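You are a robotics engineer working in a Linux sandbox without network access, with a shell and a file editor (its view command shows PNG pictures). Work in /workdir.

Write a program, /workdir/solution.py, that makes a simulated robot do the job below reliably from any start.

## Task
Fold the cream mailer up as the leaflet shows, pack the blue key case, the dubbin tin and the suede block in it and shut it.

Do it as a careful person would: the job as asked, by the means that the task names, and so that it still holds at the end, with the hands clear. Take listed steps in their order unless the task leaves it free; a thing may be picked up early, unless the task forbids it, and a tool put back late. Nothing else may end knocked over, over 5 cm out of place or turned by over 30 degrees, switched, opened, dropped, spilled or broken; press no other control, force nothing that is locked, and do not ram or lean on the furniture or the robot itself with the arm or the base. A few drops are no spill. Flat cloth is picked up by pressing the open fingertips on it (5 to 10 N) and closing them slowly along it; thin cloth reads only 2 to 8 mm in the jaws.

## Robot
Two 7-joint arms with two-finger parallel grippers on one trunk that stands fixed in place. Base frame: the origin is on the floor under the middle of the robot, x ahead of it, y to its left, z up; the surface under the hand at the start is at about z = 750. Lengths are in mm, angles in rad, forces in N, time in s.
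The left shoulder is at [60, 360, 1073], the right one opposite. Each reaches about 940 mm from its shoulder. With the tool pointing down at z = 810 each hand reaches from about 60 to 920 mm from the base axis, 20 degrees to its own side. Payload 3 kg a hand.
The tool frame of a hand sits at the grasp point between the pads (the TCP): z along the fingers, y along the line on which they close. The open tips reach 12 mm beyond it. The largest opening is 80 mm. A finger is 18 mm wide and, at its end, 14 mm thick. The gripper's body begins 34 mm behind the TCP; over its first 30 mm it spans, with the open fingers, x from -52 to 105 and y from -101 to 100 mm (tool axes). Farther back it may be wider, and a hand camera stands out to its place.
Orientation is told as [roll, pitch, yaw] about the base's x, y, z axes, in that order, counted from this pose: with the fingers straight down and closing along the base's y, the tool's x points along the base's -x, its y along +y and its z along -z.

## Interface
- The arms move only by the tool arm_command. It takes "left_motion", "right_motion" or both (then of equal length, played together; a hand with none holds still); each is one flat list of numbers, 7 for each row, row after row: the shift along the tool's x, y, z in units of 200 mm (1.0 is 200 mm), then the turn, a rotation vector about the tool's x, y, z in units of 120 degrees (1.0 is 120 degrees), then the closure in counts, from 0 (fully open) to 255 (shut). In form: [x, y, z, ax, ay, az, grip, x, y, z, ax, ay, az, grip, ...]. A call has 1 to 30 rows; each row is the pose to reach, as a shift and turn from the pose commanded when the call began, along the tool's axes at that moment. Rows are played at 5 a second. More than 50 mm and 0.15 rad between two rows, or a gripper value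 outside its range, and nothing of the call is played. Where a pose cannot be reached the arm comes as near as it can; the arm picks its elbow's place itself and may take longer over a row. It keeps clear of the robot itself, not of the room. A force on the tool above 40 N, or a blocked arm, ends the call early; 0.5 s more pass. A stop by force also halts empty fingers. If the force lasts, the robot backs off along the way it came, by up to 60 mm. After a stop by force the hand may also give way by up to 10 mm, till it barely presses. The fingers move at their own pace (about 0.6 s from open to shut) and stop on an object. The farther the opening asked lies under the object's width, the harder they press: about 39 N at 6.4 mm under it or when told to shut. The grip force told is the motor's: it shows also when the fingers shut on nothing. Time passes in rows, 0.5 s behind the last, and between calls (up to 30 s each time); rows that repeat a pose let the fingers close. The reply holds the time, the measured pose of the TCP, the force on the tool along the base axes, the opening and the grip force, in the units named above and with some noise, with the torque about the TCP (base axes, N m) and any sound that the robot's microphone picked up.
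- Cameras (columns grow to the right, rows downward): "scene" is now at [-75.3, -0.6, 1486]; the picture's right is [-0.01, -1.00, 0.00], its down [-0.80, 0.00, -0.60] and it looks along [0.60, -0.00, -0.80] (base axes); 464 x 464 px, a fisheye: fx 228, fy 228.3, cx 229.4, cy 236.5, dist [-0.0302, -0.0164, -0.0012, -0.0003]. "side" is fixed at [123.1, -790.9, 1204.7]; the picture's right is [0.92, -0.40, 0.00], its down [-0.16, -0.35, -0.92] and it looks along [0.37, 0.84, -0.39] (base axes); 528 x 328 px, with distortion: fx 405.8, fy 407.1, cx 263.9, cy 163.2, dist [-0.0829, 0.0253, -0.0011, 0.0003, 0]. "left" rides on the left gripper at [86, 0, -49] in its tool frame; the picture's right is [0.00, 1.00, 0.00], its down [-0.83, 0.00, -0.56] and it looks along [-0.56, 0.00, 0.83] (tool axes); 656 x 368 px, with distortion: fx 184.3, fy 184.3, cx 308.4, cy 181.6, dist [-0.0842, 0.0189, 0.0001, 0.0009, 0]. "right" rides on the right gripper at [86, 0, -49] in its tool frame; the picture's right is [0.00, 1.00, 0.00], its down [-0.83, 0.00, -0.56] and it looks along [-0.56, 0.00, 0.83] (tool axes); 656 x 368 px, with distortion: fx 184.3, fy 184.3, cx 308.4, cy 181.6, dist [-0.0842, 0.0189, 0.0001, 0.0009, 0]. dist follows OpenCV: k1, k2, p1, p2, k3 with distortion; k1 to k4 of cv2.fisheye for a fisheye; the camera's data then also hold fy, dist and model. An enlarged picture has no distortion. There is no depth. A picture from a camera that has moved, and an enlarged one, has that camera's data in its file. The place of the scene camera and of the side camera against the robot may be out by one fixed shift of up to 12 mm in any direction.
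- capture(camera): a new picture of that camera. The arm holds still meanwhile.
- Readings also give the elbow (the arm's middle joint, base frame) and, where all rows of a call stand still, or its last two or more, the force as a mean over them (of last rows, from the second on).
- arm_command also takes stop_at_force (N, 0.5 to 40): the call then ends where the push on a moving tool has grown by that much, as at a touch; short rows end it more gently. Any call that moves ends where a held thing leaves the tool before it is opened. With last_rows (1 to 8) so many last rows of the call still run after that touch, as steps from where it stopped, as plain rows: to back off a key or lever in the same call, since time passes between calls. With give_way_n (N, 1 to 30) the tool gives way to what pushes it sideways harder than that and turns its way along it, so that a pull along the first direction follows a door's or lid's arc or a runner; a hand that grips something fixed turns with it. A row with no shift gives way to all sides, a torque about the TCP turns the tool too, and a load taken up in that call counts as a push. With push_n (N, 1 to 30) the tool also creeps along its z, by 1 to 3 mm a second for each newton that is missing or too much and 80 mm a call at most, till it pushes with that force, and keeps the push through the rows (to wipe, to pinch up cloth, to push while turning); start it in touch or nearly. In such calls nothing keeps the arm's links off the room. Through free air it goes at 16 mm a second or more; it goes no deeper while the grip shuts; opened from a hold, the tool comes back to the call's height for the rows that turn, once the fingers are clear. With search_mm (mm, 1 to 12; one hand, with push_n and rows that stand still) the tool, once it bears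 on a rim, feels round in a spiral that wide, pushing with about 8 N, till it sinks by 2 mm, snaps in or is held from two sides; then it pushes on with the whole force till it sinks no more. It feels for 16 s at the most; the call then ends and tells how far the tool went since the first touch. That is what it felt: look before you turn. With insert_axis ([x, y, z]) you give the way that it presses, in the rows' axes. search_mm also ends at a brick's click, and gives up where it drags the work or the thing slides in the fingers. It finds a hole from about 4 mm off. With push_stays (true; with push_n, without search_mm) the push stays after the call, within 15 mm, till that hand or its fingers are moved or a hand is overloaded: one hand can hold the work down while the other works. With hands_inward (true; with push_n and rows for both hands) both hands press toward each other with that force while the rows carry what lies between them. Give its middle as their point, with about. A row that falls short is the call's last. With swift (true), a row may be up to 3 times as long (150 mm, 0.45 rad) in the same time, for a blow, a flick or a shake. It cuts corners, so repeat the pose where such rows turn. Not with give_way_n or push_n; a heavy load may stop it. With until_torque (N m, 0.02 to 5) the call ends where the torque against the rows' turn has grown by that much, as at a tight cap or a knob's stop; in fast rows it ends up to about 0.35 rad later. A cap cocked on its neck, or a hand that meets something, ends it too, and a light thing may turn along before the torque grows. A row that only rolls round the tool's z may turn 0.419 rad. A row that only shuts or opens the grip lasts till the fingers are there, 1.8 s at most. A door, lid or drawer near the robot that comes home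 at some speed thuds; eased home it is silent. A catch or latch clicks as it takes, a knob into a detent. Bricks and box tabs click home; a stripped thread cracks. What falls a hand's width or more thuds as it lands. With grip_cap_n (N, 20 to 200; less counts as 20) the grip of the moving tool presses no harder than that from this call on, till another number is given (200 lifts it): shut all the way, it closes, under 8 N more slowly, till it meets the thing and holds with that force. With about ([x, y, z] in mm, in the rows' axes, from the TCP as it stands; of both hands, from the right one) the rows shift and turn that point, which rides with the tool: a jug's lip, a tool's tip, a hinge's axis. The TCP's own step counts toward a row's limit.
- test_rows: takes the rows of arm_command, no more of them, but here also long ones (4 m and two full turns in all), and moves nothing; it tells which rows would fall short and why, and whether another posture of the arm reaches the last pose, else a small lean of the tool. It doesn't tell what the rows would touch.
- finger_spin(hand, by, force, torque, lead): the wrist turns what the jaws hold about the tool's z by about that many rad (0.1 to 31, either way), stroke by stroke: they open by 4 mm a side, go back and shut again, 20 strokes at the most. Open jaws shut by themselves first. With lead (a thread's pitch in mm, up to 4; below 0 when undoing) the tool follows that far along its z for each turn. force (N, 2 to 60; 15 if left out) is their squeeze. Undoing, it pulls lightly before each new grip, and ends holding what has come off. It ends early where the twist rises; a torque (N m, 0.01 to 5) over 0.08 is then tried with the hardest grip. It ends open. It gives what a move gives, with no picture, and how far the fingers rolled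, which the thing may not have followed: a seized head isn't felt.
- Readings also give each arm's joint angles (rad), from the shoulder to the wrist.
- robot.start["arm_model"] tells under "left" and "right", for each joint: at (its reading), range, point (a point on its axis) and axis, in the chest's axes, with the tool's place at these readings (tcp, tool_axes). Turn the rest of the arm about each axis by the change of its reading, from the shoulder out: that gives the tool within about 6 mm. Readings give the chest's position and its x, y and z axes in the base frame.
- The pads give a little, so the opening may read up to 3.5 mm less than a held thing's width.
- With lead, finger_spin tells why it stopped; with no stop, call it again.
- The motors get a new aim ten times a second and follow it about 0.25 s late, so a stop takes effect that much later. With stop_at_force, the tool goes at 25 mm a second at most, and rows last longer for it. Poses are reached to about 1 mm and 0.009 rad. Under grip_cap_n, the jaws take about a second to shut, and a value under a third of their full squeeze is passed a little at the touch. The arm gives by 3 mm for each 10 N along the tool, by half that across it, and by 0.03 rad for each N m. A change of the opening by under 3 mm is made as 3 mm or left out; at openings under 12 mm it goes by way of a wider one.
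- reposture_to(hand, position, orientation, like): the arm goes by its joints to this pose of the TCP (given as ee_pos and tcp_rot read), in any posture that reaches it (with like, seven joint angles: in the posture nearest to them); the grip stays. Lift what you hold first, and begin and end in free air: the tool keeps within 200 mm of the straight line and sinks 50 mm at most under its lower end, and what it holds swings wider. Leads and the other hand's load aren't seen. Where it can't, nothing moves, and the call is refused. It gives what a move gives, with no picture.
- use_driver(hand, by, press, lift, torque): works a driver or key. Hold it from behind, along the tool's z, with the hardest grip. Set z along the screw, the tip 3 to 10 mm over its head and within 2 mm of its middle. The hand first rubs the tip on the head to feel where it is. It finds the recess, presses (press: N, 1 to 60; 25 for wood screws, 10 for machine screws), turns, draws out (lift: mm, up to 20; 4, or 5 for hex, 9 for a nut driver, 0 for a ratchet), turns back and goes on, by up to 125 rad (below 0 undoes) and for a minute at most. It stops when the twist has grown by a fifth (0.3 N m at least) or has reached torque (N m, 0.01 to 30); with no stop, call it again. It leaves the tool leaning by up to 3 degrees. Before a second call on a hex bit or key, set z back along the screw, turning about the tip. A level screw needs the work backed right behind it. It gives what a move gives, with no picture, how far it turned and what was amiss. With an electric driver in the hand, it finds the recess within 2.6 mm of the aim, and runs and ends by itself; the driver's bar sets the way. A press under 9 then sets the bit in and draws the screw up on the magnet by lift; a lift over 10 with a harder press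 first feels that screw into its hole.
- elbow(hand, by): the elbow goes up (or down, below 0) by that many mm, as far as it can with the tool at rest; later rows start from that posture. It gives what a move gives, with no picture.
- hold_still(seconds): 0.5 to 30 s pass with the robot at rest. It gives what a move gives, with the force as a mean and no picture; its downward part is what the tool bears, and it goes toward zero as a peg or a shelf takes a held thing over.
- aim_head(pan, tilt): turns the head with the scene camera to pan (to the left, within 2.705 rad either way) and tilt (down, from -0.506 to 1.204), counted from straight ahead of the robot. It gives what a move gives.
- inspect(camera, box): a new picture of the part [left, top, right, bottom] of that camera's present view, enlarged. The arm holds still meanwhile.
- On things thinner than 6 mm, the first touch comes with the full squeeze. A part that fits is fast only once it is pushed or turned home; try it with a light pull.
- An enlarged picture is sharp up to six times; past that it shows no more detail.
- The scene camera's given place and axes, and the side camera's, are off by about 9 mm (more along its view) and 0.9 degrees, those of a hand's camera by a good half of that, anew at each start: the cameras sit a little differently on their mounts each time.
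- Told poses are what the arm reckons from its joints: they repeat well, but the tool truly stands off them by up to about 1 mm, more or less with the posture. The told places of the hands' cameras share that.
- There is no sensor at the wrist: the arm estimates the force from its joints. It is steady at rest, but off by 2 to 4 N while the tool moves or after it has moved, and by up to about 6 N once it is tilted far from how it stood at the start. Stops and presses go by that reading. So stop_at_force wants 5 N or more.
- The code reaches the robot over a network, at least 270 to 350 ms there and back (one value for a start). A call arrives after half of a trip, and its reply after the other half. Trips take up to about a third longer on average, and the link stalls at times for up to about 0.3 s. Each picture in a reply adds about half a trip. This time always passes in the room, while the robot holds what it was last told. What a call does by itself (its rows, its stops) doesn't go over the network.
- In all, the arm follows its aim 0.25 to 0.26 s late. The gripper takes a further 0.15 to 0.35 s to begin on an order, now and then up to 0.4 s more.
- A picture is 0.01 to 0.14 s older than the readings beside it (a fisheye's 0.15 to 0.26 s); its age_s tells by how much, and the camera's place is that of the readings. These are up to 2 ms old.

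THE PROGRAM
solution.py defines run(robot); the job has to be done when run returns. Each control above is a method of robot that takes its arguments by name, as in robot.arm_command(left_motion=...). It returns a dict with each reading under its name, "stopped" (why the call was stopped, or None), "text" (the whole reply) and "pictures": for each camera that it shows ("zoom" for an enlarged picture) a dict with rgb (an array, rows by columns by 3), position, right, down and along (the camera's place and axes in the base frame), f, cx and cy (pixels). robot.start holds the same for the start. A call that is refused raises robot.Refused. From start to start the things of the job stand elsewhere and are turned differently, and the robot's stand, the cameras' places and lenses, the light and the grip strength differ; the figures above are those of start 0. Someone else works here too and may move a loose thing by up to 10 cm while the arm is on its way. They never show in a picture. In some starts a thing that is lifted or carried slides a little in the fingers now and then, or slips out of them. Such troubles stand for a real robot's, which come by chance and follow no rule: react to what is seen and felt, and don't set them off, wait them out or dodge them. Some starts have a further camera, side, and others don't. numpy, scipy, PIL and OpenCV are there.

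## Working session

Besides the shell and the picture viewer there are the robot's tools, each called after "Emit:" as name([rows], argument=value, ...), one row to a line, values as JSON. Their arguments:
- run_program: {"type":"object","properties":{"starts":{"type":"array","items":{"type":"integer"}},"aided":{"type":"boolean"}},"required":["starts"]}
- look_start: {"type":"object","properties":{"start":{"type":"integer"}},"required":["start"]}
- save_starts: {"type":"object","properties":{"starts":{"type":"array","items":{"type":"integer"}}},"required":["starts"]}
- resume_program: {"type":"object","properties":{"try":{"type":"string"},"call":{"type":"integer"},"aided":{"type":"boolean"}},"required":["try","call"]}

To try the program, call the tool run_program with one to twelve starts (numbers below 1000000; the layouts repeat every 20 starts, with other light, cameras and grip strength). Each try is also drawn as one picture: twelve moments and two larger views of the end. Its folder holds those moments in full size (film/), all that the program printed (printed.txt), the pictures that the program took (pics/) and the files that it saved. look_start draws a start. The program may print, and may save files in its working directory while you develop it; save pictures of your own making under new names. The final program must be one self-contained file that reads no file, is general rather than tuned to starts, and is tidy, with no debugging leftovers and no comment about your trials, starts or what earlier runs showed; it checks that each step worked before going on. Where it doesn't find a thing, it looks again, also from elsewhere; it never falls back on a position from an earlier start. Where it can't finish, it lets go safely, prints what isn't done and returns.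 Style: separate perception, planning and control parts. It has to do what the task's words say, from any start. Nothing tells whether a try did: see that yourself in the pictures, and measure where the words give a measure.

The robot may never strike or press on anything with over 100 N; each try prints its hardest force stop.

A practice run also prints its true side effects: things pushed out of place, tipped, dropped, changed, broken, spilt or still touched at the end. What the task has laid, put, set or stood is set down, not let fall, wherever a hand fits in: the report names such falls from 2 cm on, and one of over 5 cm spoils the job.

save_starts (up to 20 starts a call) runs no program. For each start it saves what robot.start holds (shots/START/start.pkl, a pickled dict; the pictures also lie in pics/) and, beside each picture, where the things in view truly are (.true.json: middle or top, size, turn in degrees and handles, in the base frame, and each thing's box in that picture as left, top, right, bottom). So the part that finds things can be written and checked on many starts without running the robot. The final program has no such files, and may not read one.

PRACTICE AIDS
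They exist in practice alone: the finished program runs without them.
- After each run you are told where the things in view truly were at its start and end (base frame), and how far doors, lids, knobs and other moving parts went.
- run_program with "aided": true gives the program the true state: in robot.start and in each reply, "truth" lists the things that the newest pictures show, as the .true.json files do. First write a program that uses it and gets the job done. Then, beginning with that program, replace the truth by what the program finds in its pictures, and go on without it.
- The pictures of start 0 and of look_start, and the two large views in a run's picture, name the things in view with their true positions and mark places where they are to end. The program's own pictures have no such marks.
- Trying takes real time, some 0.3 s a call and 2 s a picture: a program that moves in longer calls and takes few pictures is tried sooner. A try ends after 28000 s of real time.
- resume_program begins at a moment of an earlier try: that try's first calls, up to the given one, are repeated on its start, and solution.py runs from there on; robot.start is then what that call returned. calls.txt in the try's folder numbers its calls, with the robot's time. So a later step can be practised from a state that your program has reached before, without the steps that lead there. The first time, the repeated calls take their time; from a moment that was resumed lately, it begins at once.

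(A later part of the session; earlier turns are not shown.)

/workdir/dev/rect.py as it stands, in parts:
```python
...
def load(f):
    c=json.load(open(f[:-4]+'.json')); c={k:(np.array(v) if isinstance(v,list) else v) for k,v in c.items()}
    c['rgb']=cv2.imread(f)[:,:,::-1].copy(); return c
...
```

```bash
cd /workdir; ls; cat dev/lib.py; cat dev/ops.py; cat dev/e3.py; cat mk.sh; cat sheet.py
```

```text
dev
mk.sh
pics
runs
sheet.py
shots
solution.py
start0
import numpy as np, cv2, time
from scipy.spatial.transform import Rotation as Rot
np.set_printoptions(precision=1, suppress=True, linewidth=200)
D=np.radians
R0=np.diag([-1.,1,-1])
TIP=12.0
def rx(a): return Rot.from_rotvec([D(a),0,0]).as_matrix()
def ry(a): return Rot.from_rotvec([0,D(a),0]).as_matrix()
def rz(a): return Rot.from_rotvec([0,0,D(a)]).as_matrix()
def ori(az,lean=0,side=0): return rz(az)@ry(-lean)@rx(side)@np.diag([1.,-1,-1])
def rpy2R(e): return Rot.from_euler('xyz',e).as_matrix()@R0
def R2rpy(R): return Rot.from_matrix(R@R0).as_euler('xyz')
def counts(w): return float(np.clip(255*(1-w/80),0,255))
def cproj(c,P):
    d=np.asarray(P,float)-c['position']; x=d@c['right']; y=d@c['down']; z=d@c['along']
    fy=c.get('fy',c['f'])
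    if c.get('model')=='fisheye':
        r=np.hypot(x,y); th=np.arctan2(r,z); k=c['dist']; t=th*(1+k[0]*th**2+k[1]*th**4+k[2]*th**6+k[3]*th**8)
        return np.stack([c['cx']+c['f']*t*x/r,c['cy']+fy*t*y/r],-1)
    x=x/z;y=y/z
    if 'dist' in c:
        k1,k2,p1,p2,k3=c['dist']; r2=x*x+y*y; s=1+k1*r2+k2*r2**2+k3*r2**3
        x,y=x*s+2*p1*x*y+p2*(r2+2*x*x),y*s+p1*(r2+2*y*y)+2*p2*x*y
    return np.stack([c['cx']+c['f']*x,c['cy']+fy*y],-1)
PARTS={'':(0,0),'back wall':(0,87),'front wall':(0,-86.7),'lid':(0,172.2),'tuck flap':(0,254),
 'left inner wall':(-191.1,0),'right inner wall':(191.1,0),'left outer wall':(-124.1,0),'right outer wall':(124.1,0),
 'left wall top':(-157.6,0),'right wall top':(157.6,0),'left lid wing':(-104.6,173),'right lid wing':(104.6,173),
 'left back ear':(-115,85.5),'right back ear':(115,85.5),'left front ear':(-115,-85.5),'right front ear':(115,-85.5)}
SHORT={'back wall':'B','front wall':'F','lid':'L','tuck flap':'T','left inner wall':'lI','right inner wall':'rI','left outer wall':'lO','right outer wall':'rO','left wall top':'lT','right wall top':'rT','left lid wing':'lW','right lid wing':'rW','left back ear':'lb','right back ear':'rb','left front ear':'lf','right front ear':'rf'}
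class Bot:
    def __init__(s,robot):
        s.r=robot; s.last=robot.start; s.cmd={}; s.g={}; s.cams=dict(robot.start.get('pictures',{}))
        for h in ('left','right'): s.sync(h); s.g[h]=s.last[h+'_grip_width']
        s.o=np.array([0,0,750.]); s.M=np.eye(3); s.th={}
        s.note(s.last)
    def note(s,r):
        s.last=r
        s.fresh={t['name'].replace('cream mailer','').strip():t for t in r.get('truth',[])}
        s.th.update(s.fresh)
        return r
    def sync(s,h): s.cmd[h]=(np.array(s.last[h+'_ee_pos'],float),rpy2R(s.last[h+'_tcp_rot']))
    def frame_flat(s):
        A=np.array([PARTS[n] for n in s.fresh if n in PARTS]);B=np.array([s.fresh[n]['centre'][:2] for n in s.fresh if n in PARTS])
        a=A-A.mean(0);b=B-B.mean(0); y=np.degrees(np.arctan2((a[:,0]*b[:,1]-a[:,1]*b[:,0]).sum(),(a*b).sum()))
        s.M=rz(y); s.o=np.r_[B.mean(0)-s.M[:2,:2]@A.mean(0),750]; s.yaw=y
        print('frame',s.o,round(y,2))
    def frame(s):
        PV={'back wall':(0,56.5),'front wall':(0,-56.5),'left outer wall':(-93.2,0),'right outer wall':(93.2,0)}
        m=s.fresh['']; A=[(0,0)]+[PV[n] for n in PV if n in s.fresh]; B=[m['centre'][:2]]+[s.fresh[n]['pivot'][:2] for n in PV if n in s.fresh]
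        A=np.array(A,float);B=np.array(B,float);a=A-A.mean(0);b=B-B.mean(0)
        y=m['yaw']
        if len(A)>3:
            y2=np.degrees(np.arctan2((a[:,0]*b[:,1]-a[:,1]*b[:,0]).sum(),(a*b).sum())); y+=np.clip((y2-y+180)%360-180,-.5,.5)*.6
        s.M=rz(y); s.o=np.r_[B.mean(0)-s.M[:2,:2]@A.mean(0),750]; s.yaw=y
        print('frame',s.o,round(y,2))
    def P(s,p,R,off=(0,0,TIP)):
        "pose whose tool point off stands at p (mailer frame)"
        Rw=s.M@R; return (s.o+s.M@np.array(p,float)-Rw@np.array(off,float),Rw)
    def tip(s,h):
        R=rpy2R(s.last[h+'_tcp_rot']); return s.M.T@(np.array(s.last[h+'_ee_pos'])+R[:,2]*TIP-s.o)
    def go(s,h,pose,like=None):
        kw={} if like is None else dict(like=like)
        s.note(s.r.reposture_to(hand=h,position=[float(v) for v in pose[0]],orientation=[float(v) for v in R2rpy(pose[1])],**kw)); s.sync(h)
    def path(s,h,wps,v,w):
        rows=[];p0,Ra=s.cmd[h];g=s.g[h]
        for wp in wps:
            if isinstance(wp,(int,float)): g=wp; rows.append((p0,Ra,g)); continue
            p1,Rb=wp[:2]
            if len(wp)>2: g=wp[2]
            rv=Rot.from_matrix(Ra.T@Rb).as_rotvec()
            n=max(1,int(np.ceil(max(np.linalg.norm(p1-p0)/(v/5),np.linalg.norm(rv)/(w/5))-1e-6)))
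            for i in range(1,n+1): rows.append((p0+(p1-p0)*i/n,Ra@Rot.from_rotvec(rv*i/n).as_matrix(),g))
            p0,Ra=p1,Rb
        return rows
    def move(s,left=None,right=None,v=200,w=0.7,**kw):
        rows={h:s.path(h,x,v,w) for h,x in (('left',left),('right',right)) if x}
        n=max(map(len,rows.values()))
        for h in rows: rows[h]+=[rows[h][-1]]*(n-len(rows[h]))
        for i in range(0,n,30):
            a={}
            for h in rows:
                p0,Ra=s.cmd[h]; a[h+'_motion']=[float(x) for p,R,g in rows[h][i:i+30] for x in (*(Ra.T@(p-p0)/200),*(Rot.from_matrix(Ra.T@R).as_rotvec()/D(120)),counts(g))]
            r=s.note(s.r.arm_command(**a,**kw))
            for h in rows:
                p,R,g=rows[h][i:i+30][-1]; s.cmd[h]=(p,R); s.g[h]=g
                e=np.linalg.norm(p-r[h+'_ee_pos'])
                if r['stopped'] or 'push_n' in kw or e>7:
                    if not (kw.get('stop_at_force') or 'push_n' in kw): print('  !!',h,'err %.1f'%e,r['stopped'],[l for l in r['text'].split('\n') if not l.startswith(('left_','right_','chest','head','time'))and 'allow a turn' not in l])
                    s.sync(h)
            if r['stopped']: return r
        return r
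    def F(s,h): return s.M.T@np.array(s.last[h+'_contact_force'])
    def show(s,tag='',hands='lr'):
        f=s.fresh; m=f.get('')
        v=lambda a:'['+' '.join('%.1f'%x for x in a)+']'; vi=lambda a:'('+' '.join('%.0f'%x for x in a)+')'
        ms='' if not m else '%s y%d t%s'%(vi(s.M.T@(np.array(m['centre'])-s.o)),m['yaw'],m['tilt'])
        ex=[l for l in s.last['text'].split('\n') if 'sound' in l or 'hear' in l or 'click' in l or 'leant' in l]
        print('%.0f %s:'%(s.last.get('time_s',0),tag),ms,' '.join('%s=%d'%(SHORT[n],f[n]['now']) for n in SHORT if n in f and abs(f[n]['now'])>0.6),'|',*[h[0].upper()+v(s.tip(h))+vi(s.F(h)) for h in ('left','right') if h[0] in hands],*ex)
    def snap(s,cam='side',at=(0,0,30),r=200,tag=''):
        if cam not in s.cams: s.cams[cam]=s.r.capture(camera=cam)['pictures'][cam]
        c=s.cams[cam]; P=s.o+s.M@np.array(at,float); u,v=cproj(c,P); H,W=c['rgb'].shape[:2]
        k=c['f']*r/np.linalg.norm(P-c['position']); kv=k*H/W
        last=s.last
        s.note(s.r.inspect(camera=cam,box=[int(max(0,u-k)),int(max(0,v-kv)),int(min(W,u+k)),int(min(H,v+kv))]))
        if 'left_ee_pos' not in s.last: s.last=last
        s.show(tag)
def both(**k): return k
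def hp(H,az,r,t,n=0,dz=0):
    "point at radius r, fold angle t, n off the outer face, about hinge H with outward azimuth az"
    u=np.array([np.cos(D(az)),np.sin(D(az)),0]); c,s=np.cos(D(t)),np.sin(D(t))
    return np.array([H[0],H[1],1.5])+u*(r*c+n*s)+np.array([0,0,r*s-n*c+dz])
class Pad:
    def __init__(s,b,h,H,az,L,camaz,w=56):
        s.b,s.h,s.H,s.az,s.L,s.camaz,s.w=b,h,H,az,L,camaz,w
        s.sg=1 if (camaz-az)%360==270 else -1
    def at(s,p,lean=4): return s.b.P(p,ori(s.camaz,0,-lean*s.sg),(0,-s.sg*s.w/2,12))
    def flat(s,r,z,lean=4): return s.at(hp(s.H,s.az,r,0,0,z-1.5),lean)
    def mv(s,w,tag,**k): s.b.move(**{s.h:w},**k); s.b.show(tag,s.h[0])
    def lift(s,pre,t1=36):
        L=s.L
        s.b.move(**{s.h:[s.flat(L+10,80)+(s.w,),s.flat(L+8,12)]})
        s.mv([s.flat(L+6,3),s.flat(L+5,1.2),s.flat(L-pre,1.2)],'in',v=40)
        s.mv([s.at(hp(s.H,s.az,L-pre,t,0,-.3-t/30)) for t in np.arange(4,t1+1,4)],'lift')
        s.mv([s.flat(L+6,L*np.sin(D(t1))-4),s.flat(L+8,2)],'rel')
    def push(s,t,pre=3):
        L=s.L
        if t<=70: return s.at(hp(s.H,s.az,L-pre*min(1,(80-t)/30),t,1.5,-10))
        return s.at(hp(s.H,s.az,L-11,t,1.5),np.interp(t,[70,120],[4,0]))
def hold(b,h,p,az,lean=-8,w=70,depth=4):
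    R=ori(az,lean); off=(9 if lean<0 else -9,0,12)
    b.move(**{h:[b.P((*p,70),R)+(w,),b.P((*p,8),R,off)]})
    b.move(**{h:[b.P((*p,3-depth),R,off)]},v=30); b.show('hold',h[0])
def run(robot):
    b=Bot(robot); b.snap('scene',r=330); b.frame_flat(); b.snap('scene',at=(50,-60,0),r=100)
    b.move(left=[b.P((-190,0,120),ori(-150))],right=[b.P((100,-100,150),ori(-30))])
    hold(b,'left',(-175,0),180,depth=6.5)
    P=Pad(b,'right',(30,-56.5),-90,60.3,0)
    P.lift(7)
    P.mv([P.push(t) for t in np.arange(12,41,4)],'p40')
    P.mv([P.push(t) for t in np.arange(45,71,5)],'p70')
    P.mv([P.push(t) for t in np.arange(90,136,5)],'p135')
    P.mv([P.push(t) for t in np.arange(140,176,5)],'p175')
    P.mv([P.push(t) for t in np.arange(165,74,-10)]+[P.flat(20,75)],'rel')
    R=ori(0)
    b.move(right=[b.P((40,-90,90),R)+(0,),b.P((125,-35,90),R),b.P((125,-35,30),R)]); b.snap('scene',at=(50,-60,0),r=150)
    for t1 in (-15,-30,-50,-70):
        pt=lambda t: b.P((90+35*np.cos(D(t))-16*np.sin(D(t)),-56.5+35*np.sin(D(t))+16*np.cos(D(t)),30),ori(t))
        b.move(right=[pt(t) for t in np.linspace(0,t1,6)]); b.show('back %d'%t1,'r')
        b.move(right=[pt(10)]); b.show('rel','r')
#!/bin/bash
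cat dev/lib.py "$@" > solution.py
import cv2,glob,sys,numpy as np,os
# usage: sheet.py [run dir or -] [cols] [scale] [from] [to] [step]
a=sys.argv[1:]+[None]*6
d=a[0] if a[0] and a[0]!='-' else sorted(glob.glob('runs/*/'))[-1]
if not os.path.isdir(d): d=sorted(glob.glob('runs/'+d+'*/'))[-1]
cols=int(a[1] or 3); sc=float(a[2] or 1)
fs=[f for f in sorted(glob.glob(d+'/pics/*.png'),key=lambda f:int(os.path.basename(f).split('_')[0])) if not os.path.basename(f).startswith('000')]
fs=fs[int(a[3] or 0):int(a[4]) if a[4] else None:int(a[5] or 1)]
W=int(528*sc);H=int(328*sc);ims=[]
for f in fs:
    i=cv2.imread(f); k=min(W/i.shape[1],H/i.shape[0]); i=cv2.resize(i,None,fx=k,fy=k,interpolation=cv2.INTER_AREA)[:H,:W]
    i=cv2.copyMakeBorder(i,0,H-i.shape[0],0,W-i.shape[1],0); cv2.putText(i,os.path.basename(f)[:-4],(3,14),0,0.5,(0,255,0),1); ims.append(i)
while len(ims)%cols: ims.append(ims[0]*0)
cv2.imwrite('pics/sheet.png',np.vstack([np.hstack(ims[i:i+cols]) for i in range(0,len(ims),cols)]))
print(d,len(fs))
```

```bash
cd /workdir; ls runs; ls runs/012*; cat runs/012*/printed.txt | head -80; cat dev/rect.py
```

```text
002_start0
003_start0
004_start0
005_start17
006_start17
007_start17
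008_start17
009_start17
010_start17
011_start8
012_start8
calls.txt
film
film.png
pics
printed.txt
solution.py
0 : (489 45 1) y-97 t0  | L[522.6 188.1 287.5](0 0 0) R[518.6 -262.8 322.1](0 0 0)
frame [489.   44.9 750. ] -96.58
0 : (-0 -0 1) y-97 t0  | L[-146.1 16.9 287.5](0 0 0) R[302.3 64.7 322.1](0 0 0)
7 hold: (-0 -0 2) y-97 t0  | L[-165.8 0.3 3.6](1 -3 15)
10 in: (-1 4 2) y-96 t0  | R[30.5 -84.6 3.1](1 -8 1)
13 lift: (-1 6 2) y-95 t0 F=1 lW=1 | R[30.5 -70.9 33.9](0 0 -2)
14 rel: (-1 6 2) y-95 t0 F=1 lW=1 | R[29.5 -96.8 4.5](1 1 1)
17 p40: (-1 6 2) y-95 t0 F=1 lW=1 | R[30.0 -73.2 29.0](-1 1 -2)
19 p70: (-1 6 2) y-95 t0 F=1 | R[29.7 -50.3 48.8](0 0 -1)
22 p135: (-1 6 2) y-95 t0 F=1 | R[30.3 5.6 37.3](-1 1 1)
24 p175: (-1 6 2) y-95 t0 F=1 | R[29.8 20.3 7.4](0 2 2)
27 rel: (-1 6 2) y-95 t0 F=1 lW=1 | R[30.3 -48.7 76.5](-0 1 -3)
29 : (-1 6 2) y-95 t0 F=1 | L[-166.0 1.9 3.9](3 2 11) R[125.4 -34.5 29.7](-1 1 1)
32 back -15: (-1 6 2) y-95 t0 F=1 | R[128.0 -50.0 30.2](-2 3 -0)
33 rel: (-1 6 2) y-95 t0 F=1 | R[121.5 -34.5 30.0](0 -1 0)
36 back -30: (-1 6 2) y-95 t0 F=1 | R[128.3 -60.1 30.0](-0 2 -0)
38 rel: (-1 6 2) y-95 t0 F=1 | R[121.6 -34.7 30.1](0 -0 -1)
41 back -50: (-1 6 2) y-95 t0 F=1 | R[124.7 -72.9 30.2](-0 2 -1)
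43 rel: (-1 6 2) y-95 t0 F=1 | R[122.0 -33.9 30.5](-0 0 0)
46 back -70: (-1 6 2) y-95 t0 F=1 | R[116.9 -83.4 30.4](0 2 -0)
49 rel: (-1 6 2) y-95 t0 F=1 | R[121.7 -34.8 30.4](-1 -0 0)
import cv2,json,numpy as np,glob
def load(f):
    c=json.load(open(f[:-4]+'.json')); c={k:(np.array(v) if isinstance(v,list) else v) for k,v in c.items()}
    c['rgb']=cv2.imread(f)[:,:,::-1].copy(); return c
def proj(c,P):
    d=P-c['position']; x=d@c['right']; y=d@c['down']; z=d@c['along']
    fy=c.get('fy',c['f'])
    if c.get('model')=='fisheye':
        r=np.hypot(x,y); th=np.arctan2(r,z); k=c['dist']; t=th*(1+k[0]*th**2+k[1]*th**4+k[2]*th**6+k[3]*th**8)
        return np.stack([c['cx']+c['f']*t*x/r,c['cy']+fy*t*y/r],-1)
    x=x/z;y=y/z
    if 'dist' in c:
        k1,k2,p1,p2,k3=c['dist']; r2=x*x+y*y; s=1+k1*r2+k2*r2**2+k3*r2**3
        x,y=x*s+2*p1*x*y+p2*(r2+2*x*x),y*s+p1*(r2+2*y*y)+2*p2*x*y
    return np.stack([c['cx']+c['f']*x,c['cy']+fy*y],-1)
def rect(c,o,yaw,x0,x1,y0,y1,s,z=753):
    a=np.radians(yaw); X=np.array([np.cos(a),np.sin(a),0]);Y=np.array([-np.sin(a),np.cos(a),0])
    u,v=np.meshgrid(np.arange(x0,x1,1/s),np.arange(y1,y0,-1/s))
    P=np.array([o[0],o[1],z])+u[...,None]*X+v[...,None]*Y
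    m=proj(c,P).astype('float32')
    return cv2.remap(c['rgb'],m[...,0],m[...,1],cv2.INTER_CUBIC)
```

View /workdir/start0/pics/000_scene.png

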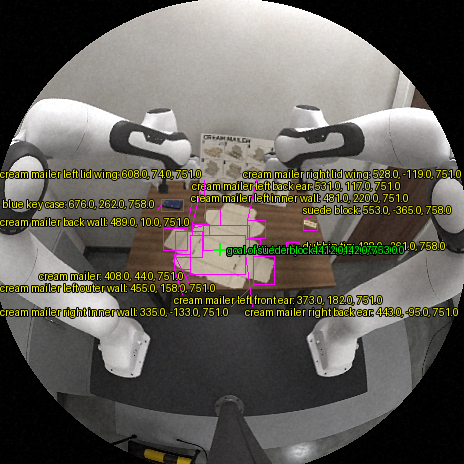

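View /workdir/runs/012_start8/film.png

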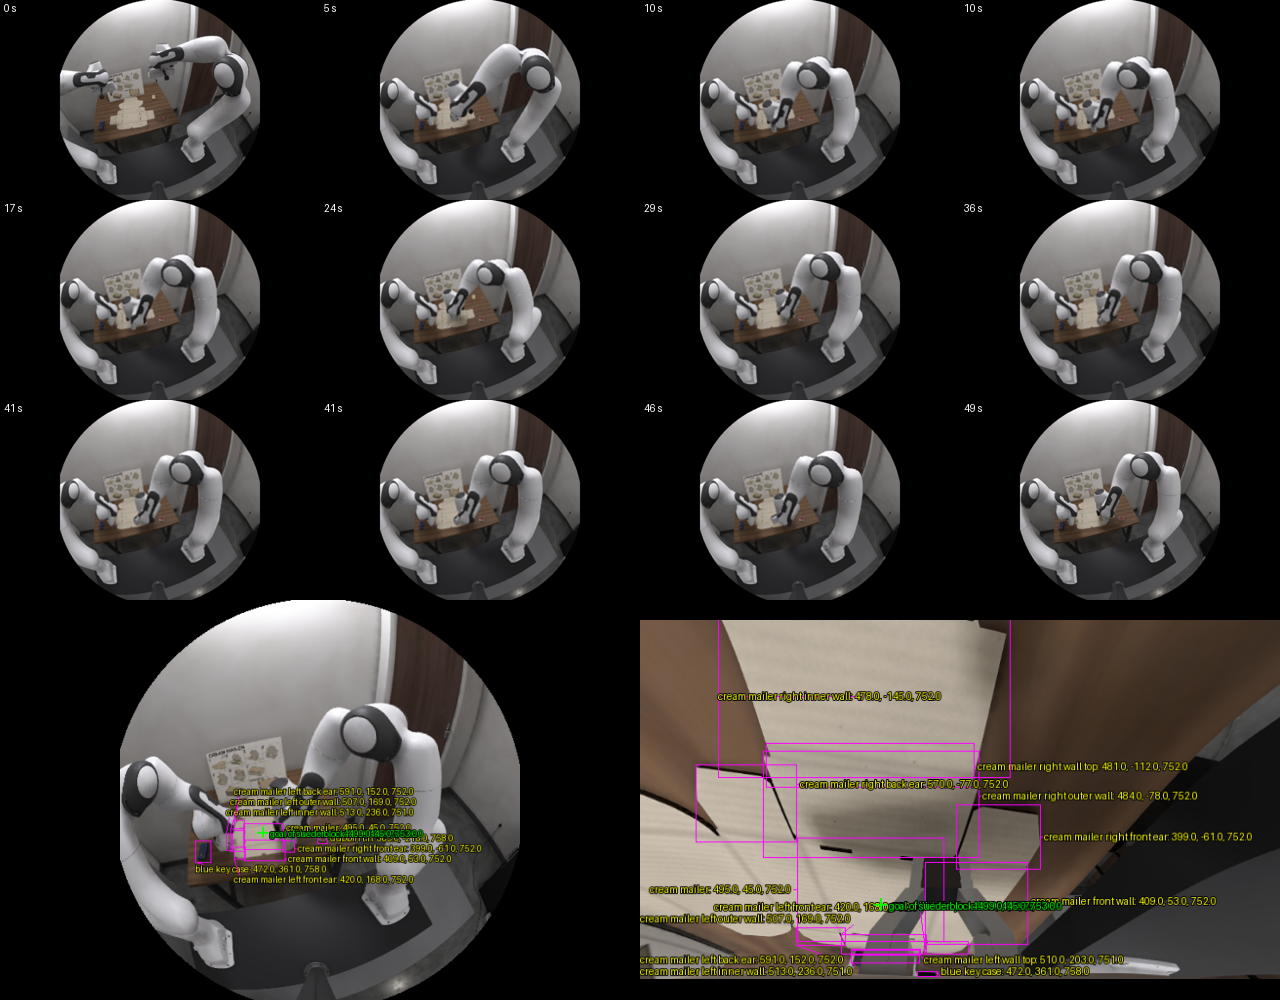

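```bash
cd /workdir; ls pics runs/002*/pics; cat runs/012*/calls.txt | cut -c1-150; python3 -c "
import json
for t in json.load(open('shots/8/pics/000_scene.true.json')): print(t)
" | cut -c1-600
```

```text
pics:
a.png
all_scene.png
b.png
leaf.png
sheet.png

runs/002_start0/pics:
000_left.json
000_left.png
000_right.json
000_right.png
000_scene.json
000_scene.png
000_side.json
000_side.png
001_zoom.json
001_zoom.png
002_zoom.json
002_zoom.png
006_right.json
006_right.png
007_zoom.json
007_zoom.png
008_side.json
008_side.png
1 0.2 s inspect
2 0.7 s inspect
3 3.5 s arm_command
4 5.5 s arm_command
5 6.7 s arm_command
6 8.7 s arm_command
7 10.5 s arm_command
8 13.1 s arm_command
9 14.3 s arm_command
10 16.7 s arm_command
11 18.7 s arm_command
12 21.5 s arm_command
13 23.9 s arm_command
14 26.9 s arm_command
15 29.3 s arm_command
16 29.6 s inspect
17 31.7 s arm_command
18 33.4 s arm_command
19 35.6 s arm_command
20 37.5 s arm_command
21 40.7 s arm_command
22 43.2 s arm_command
23 46.4 s arm_command
24 49.3 s arm_command
time_s
things
```

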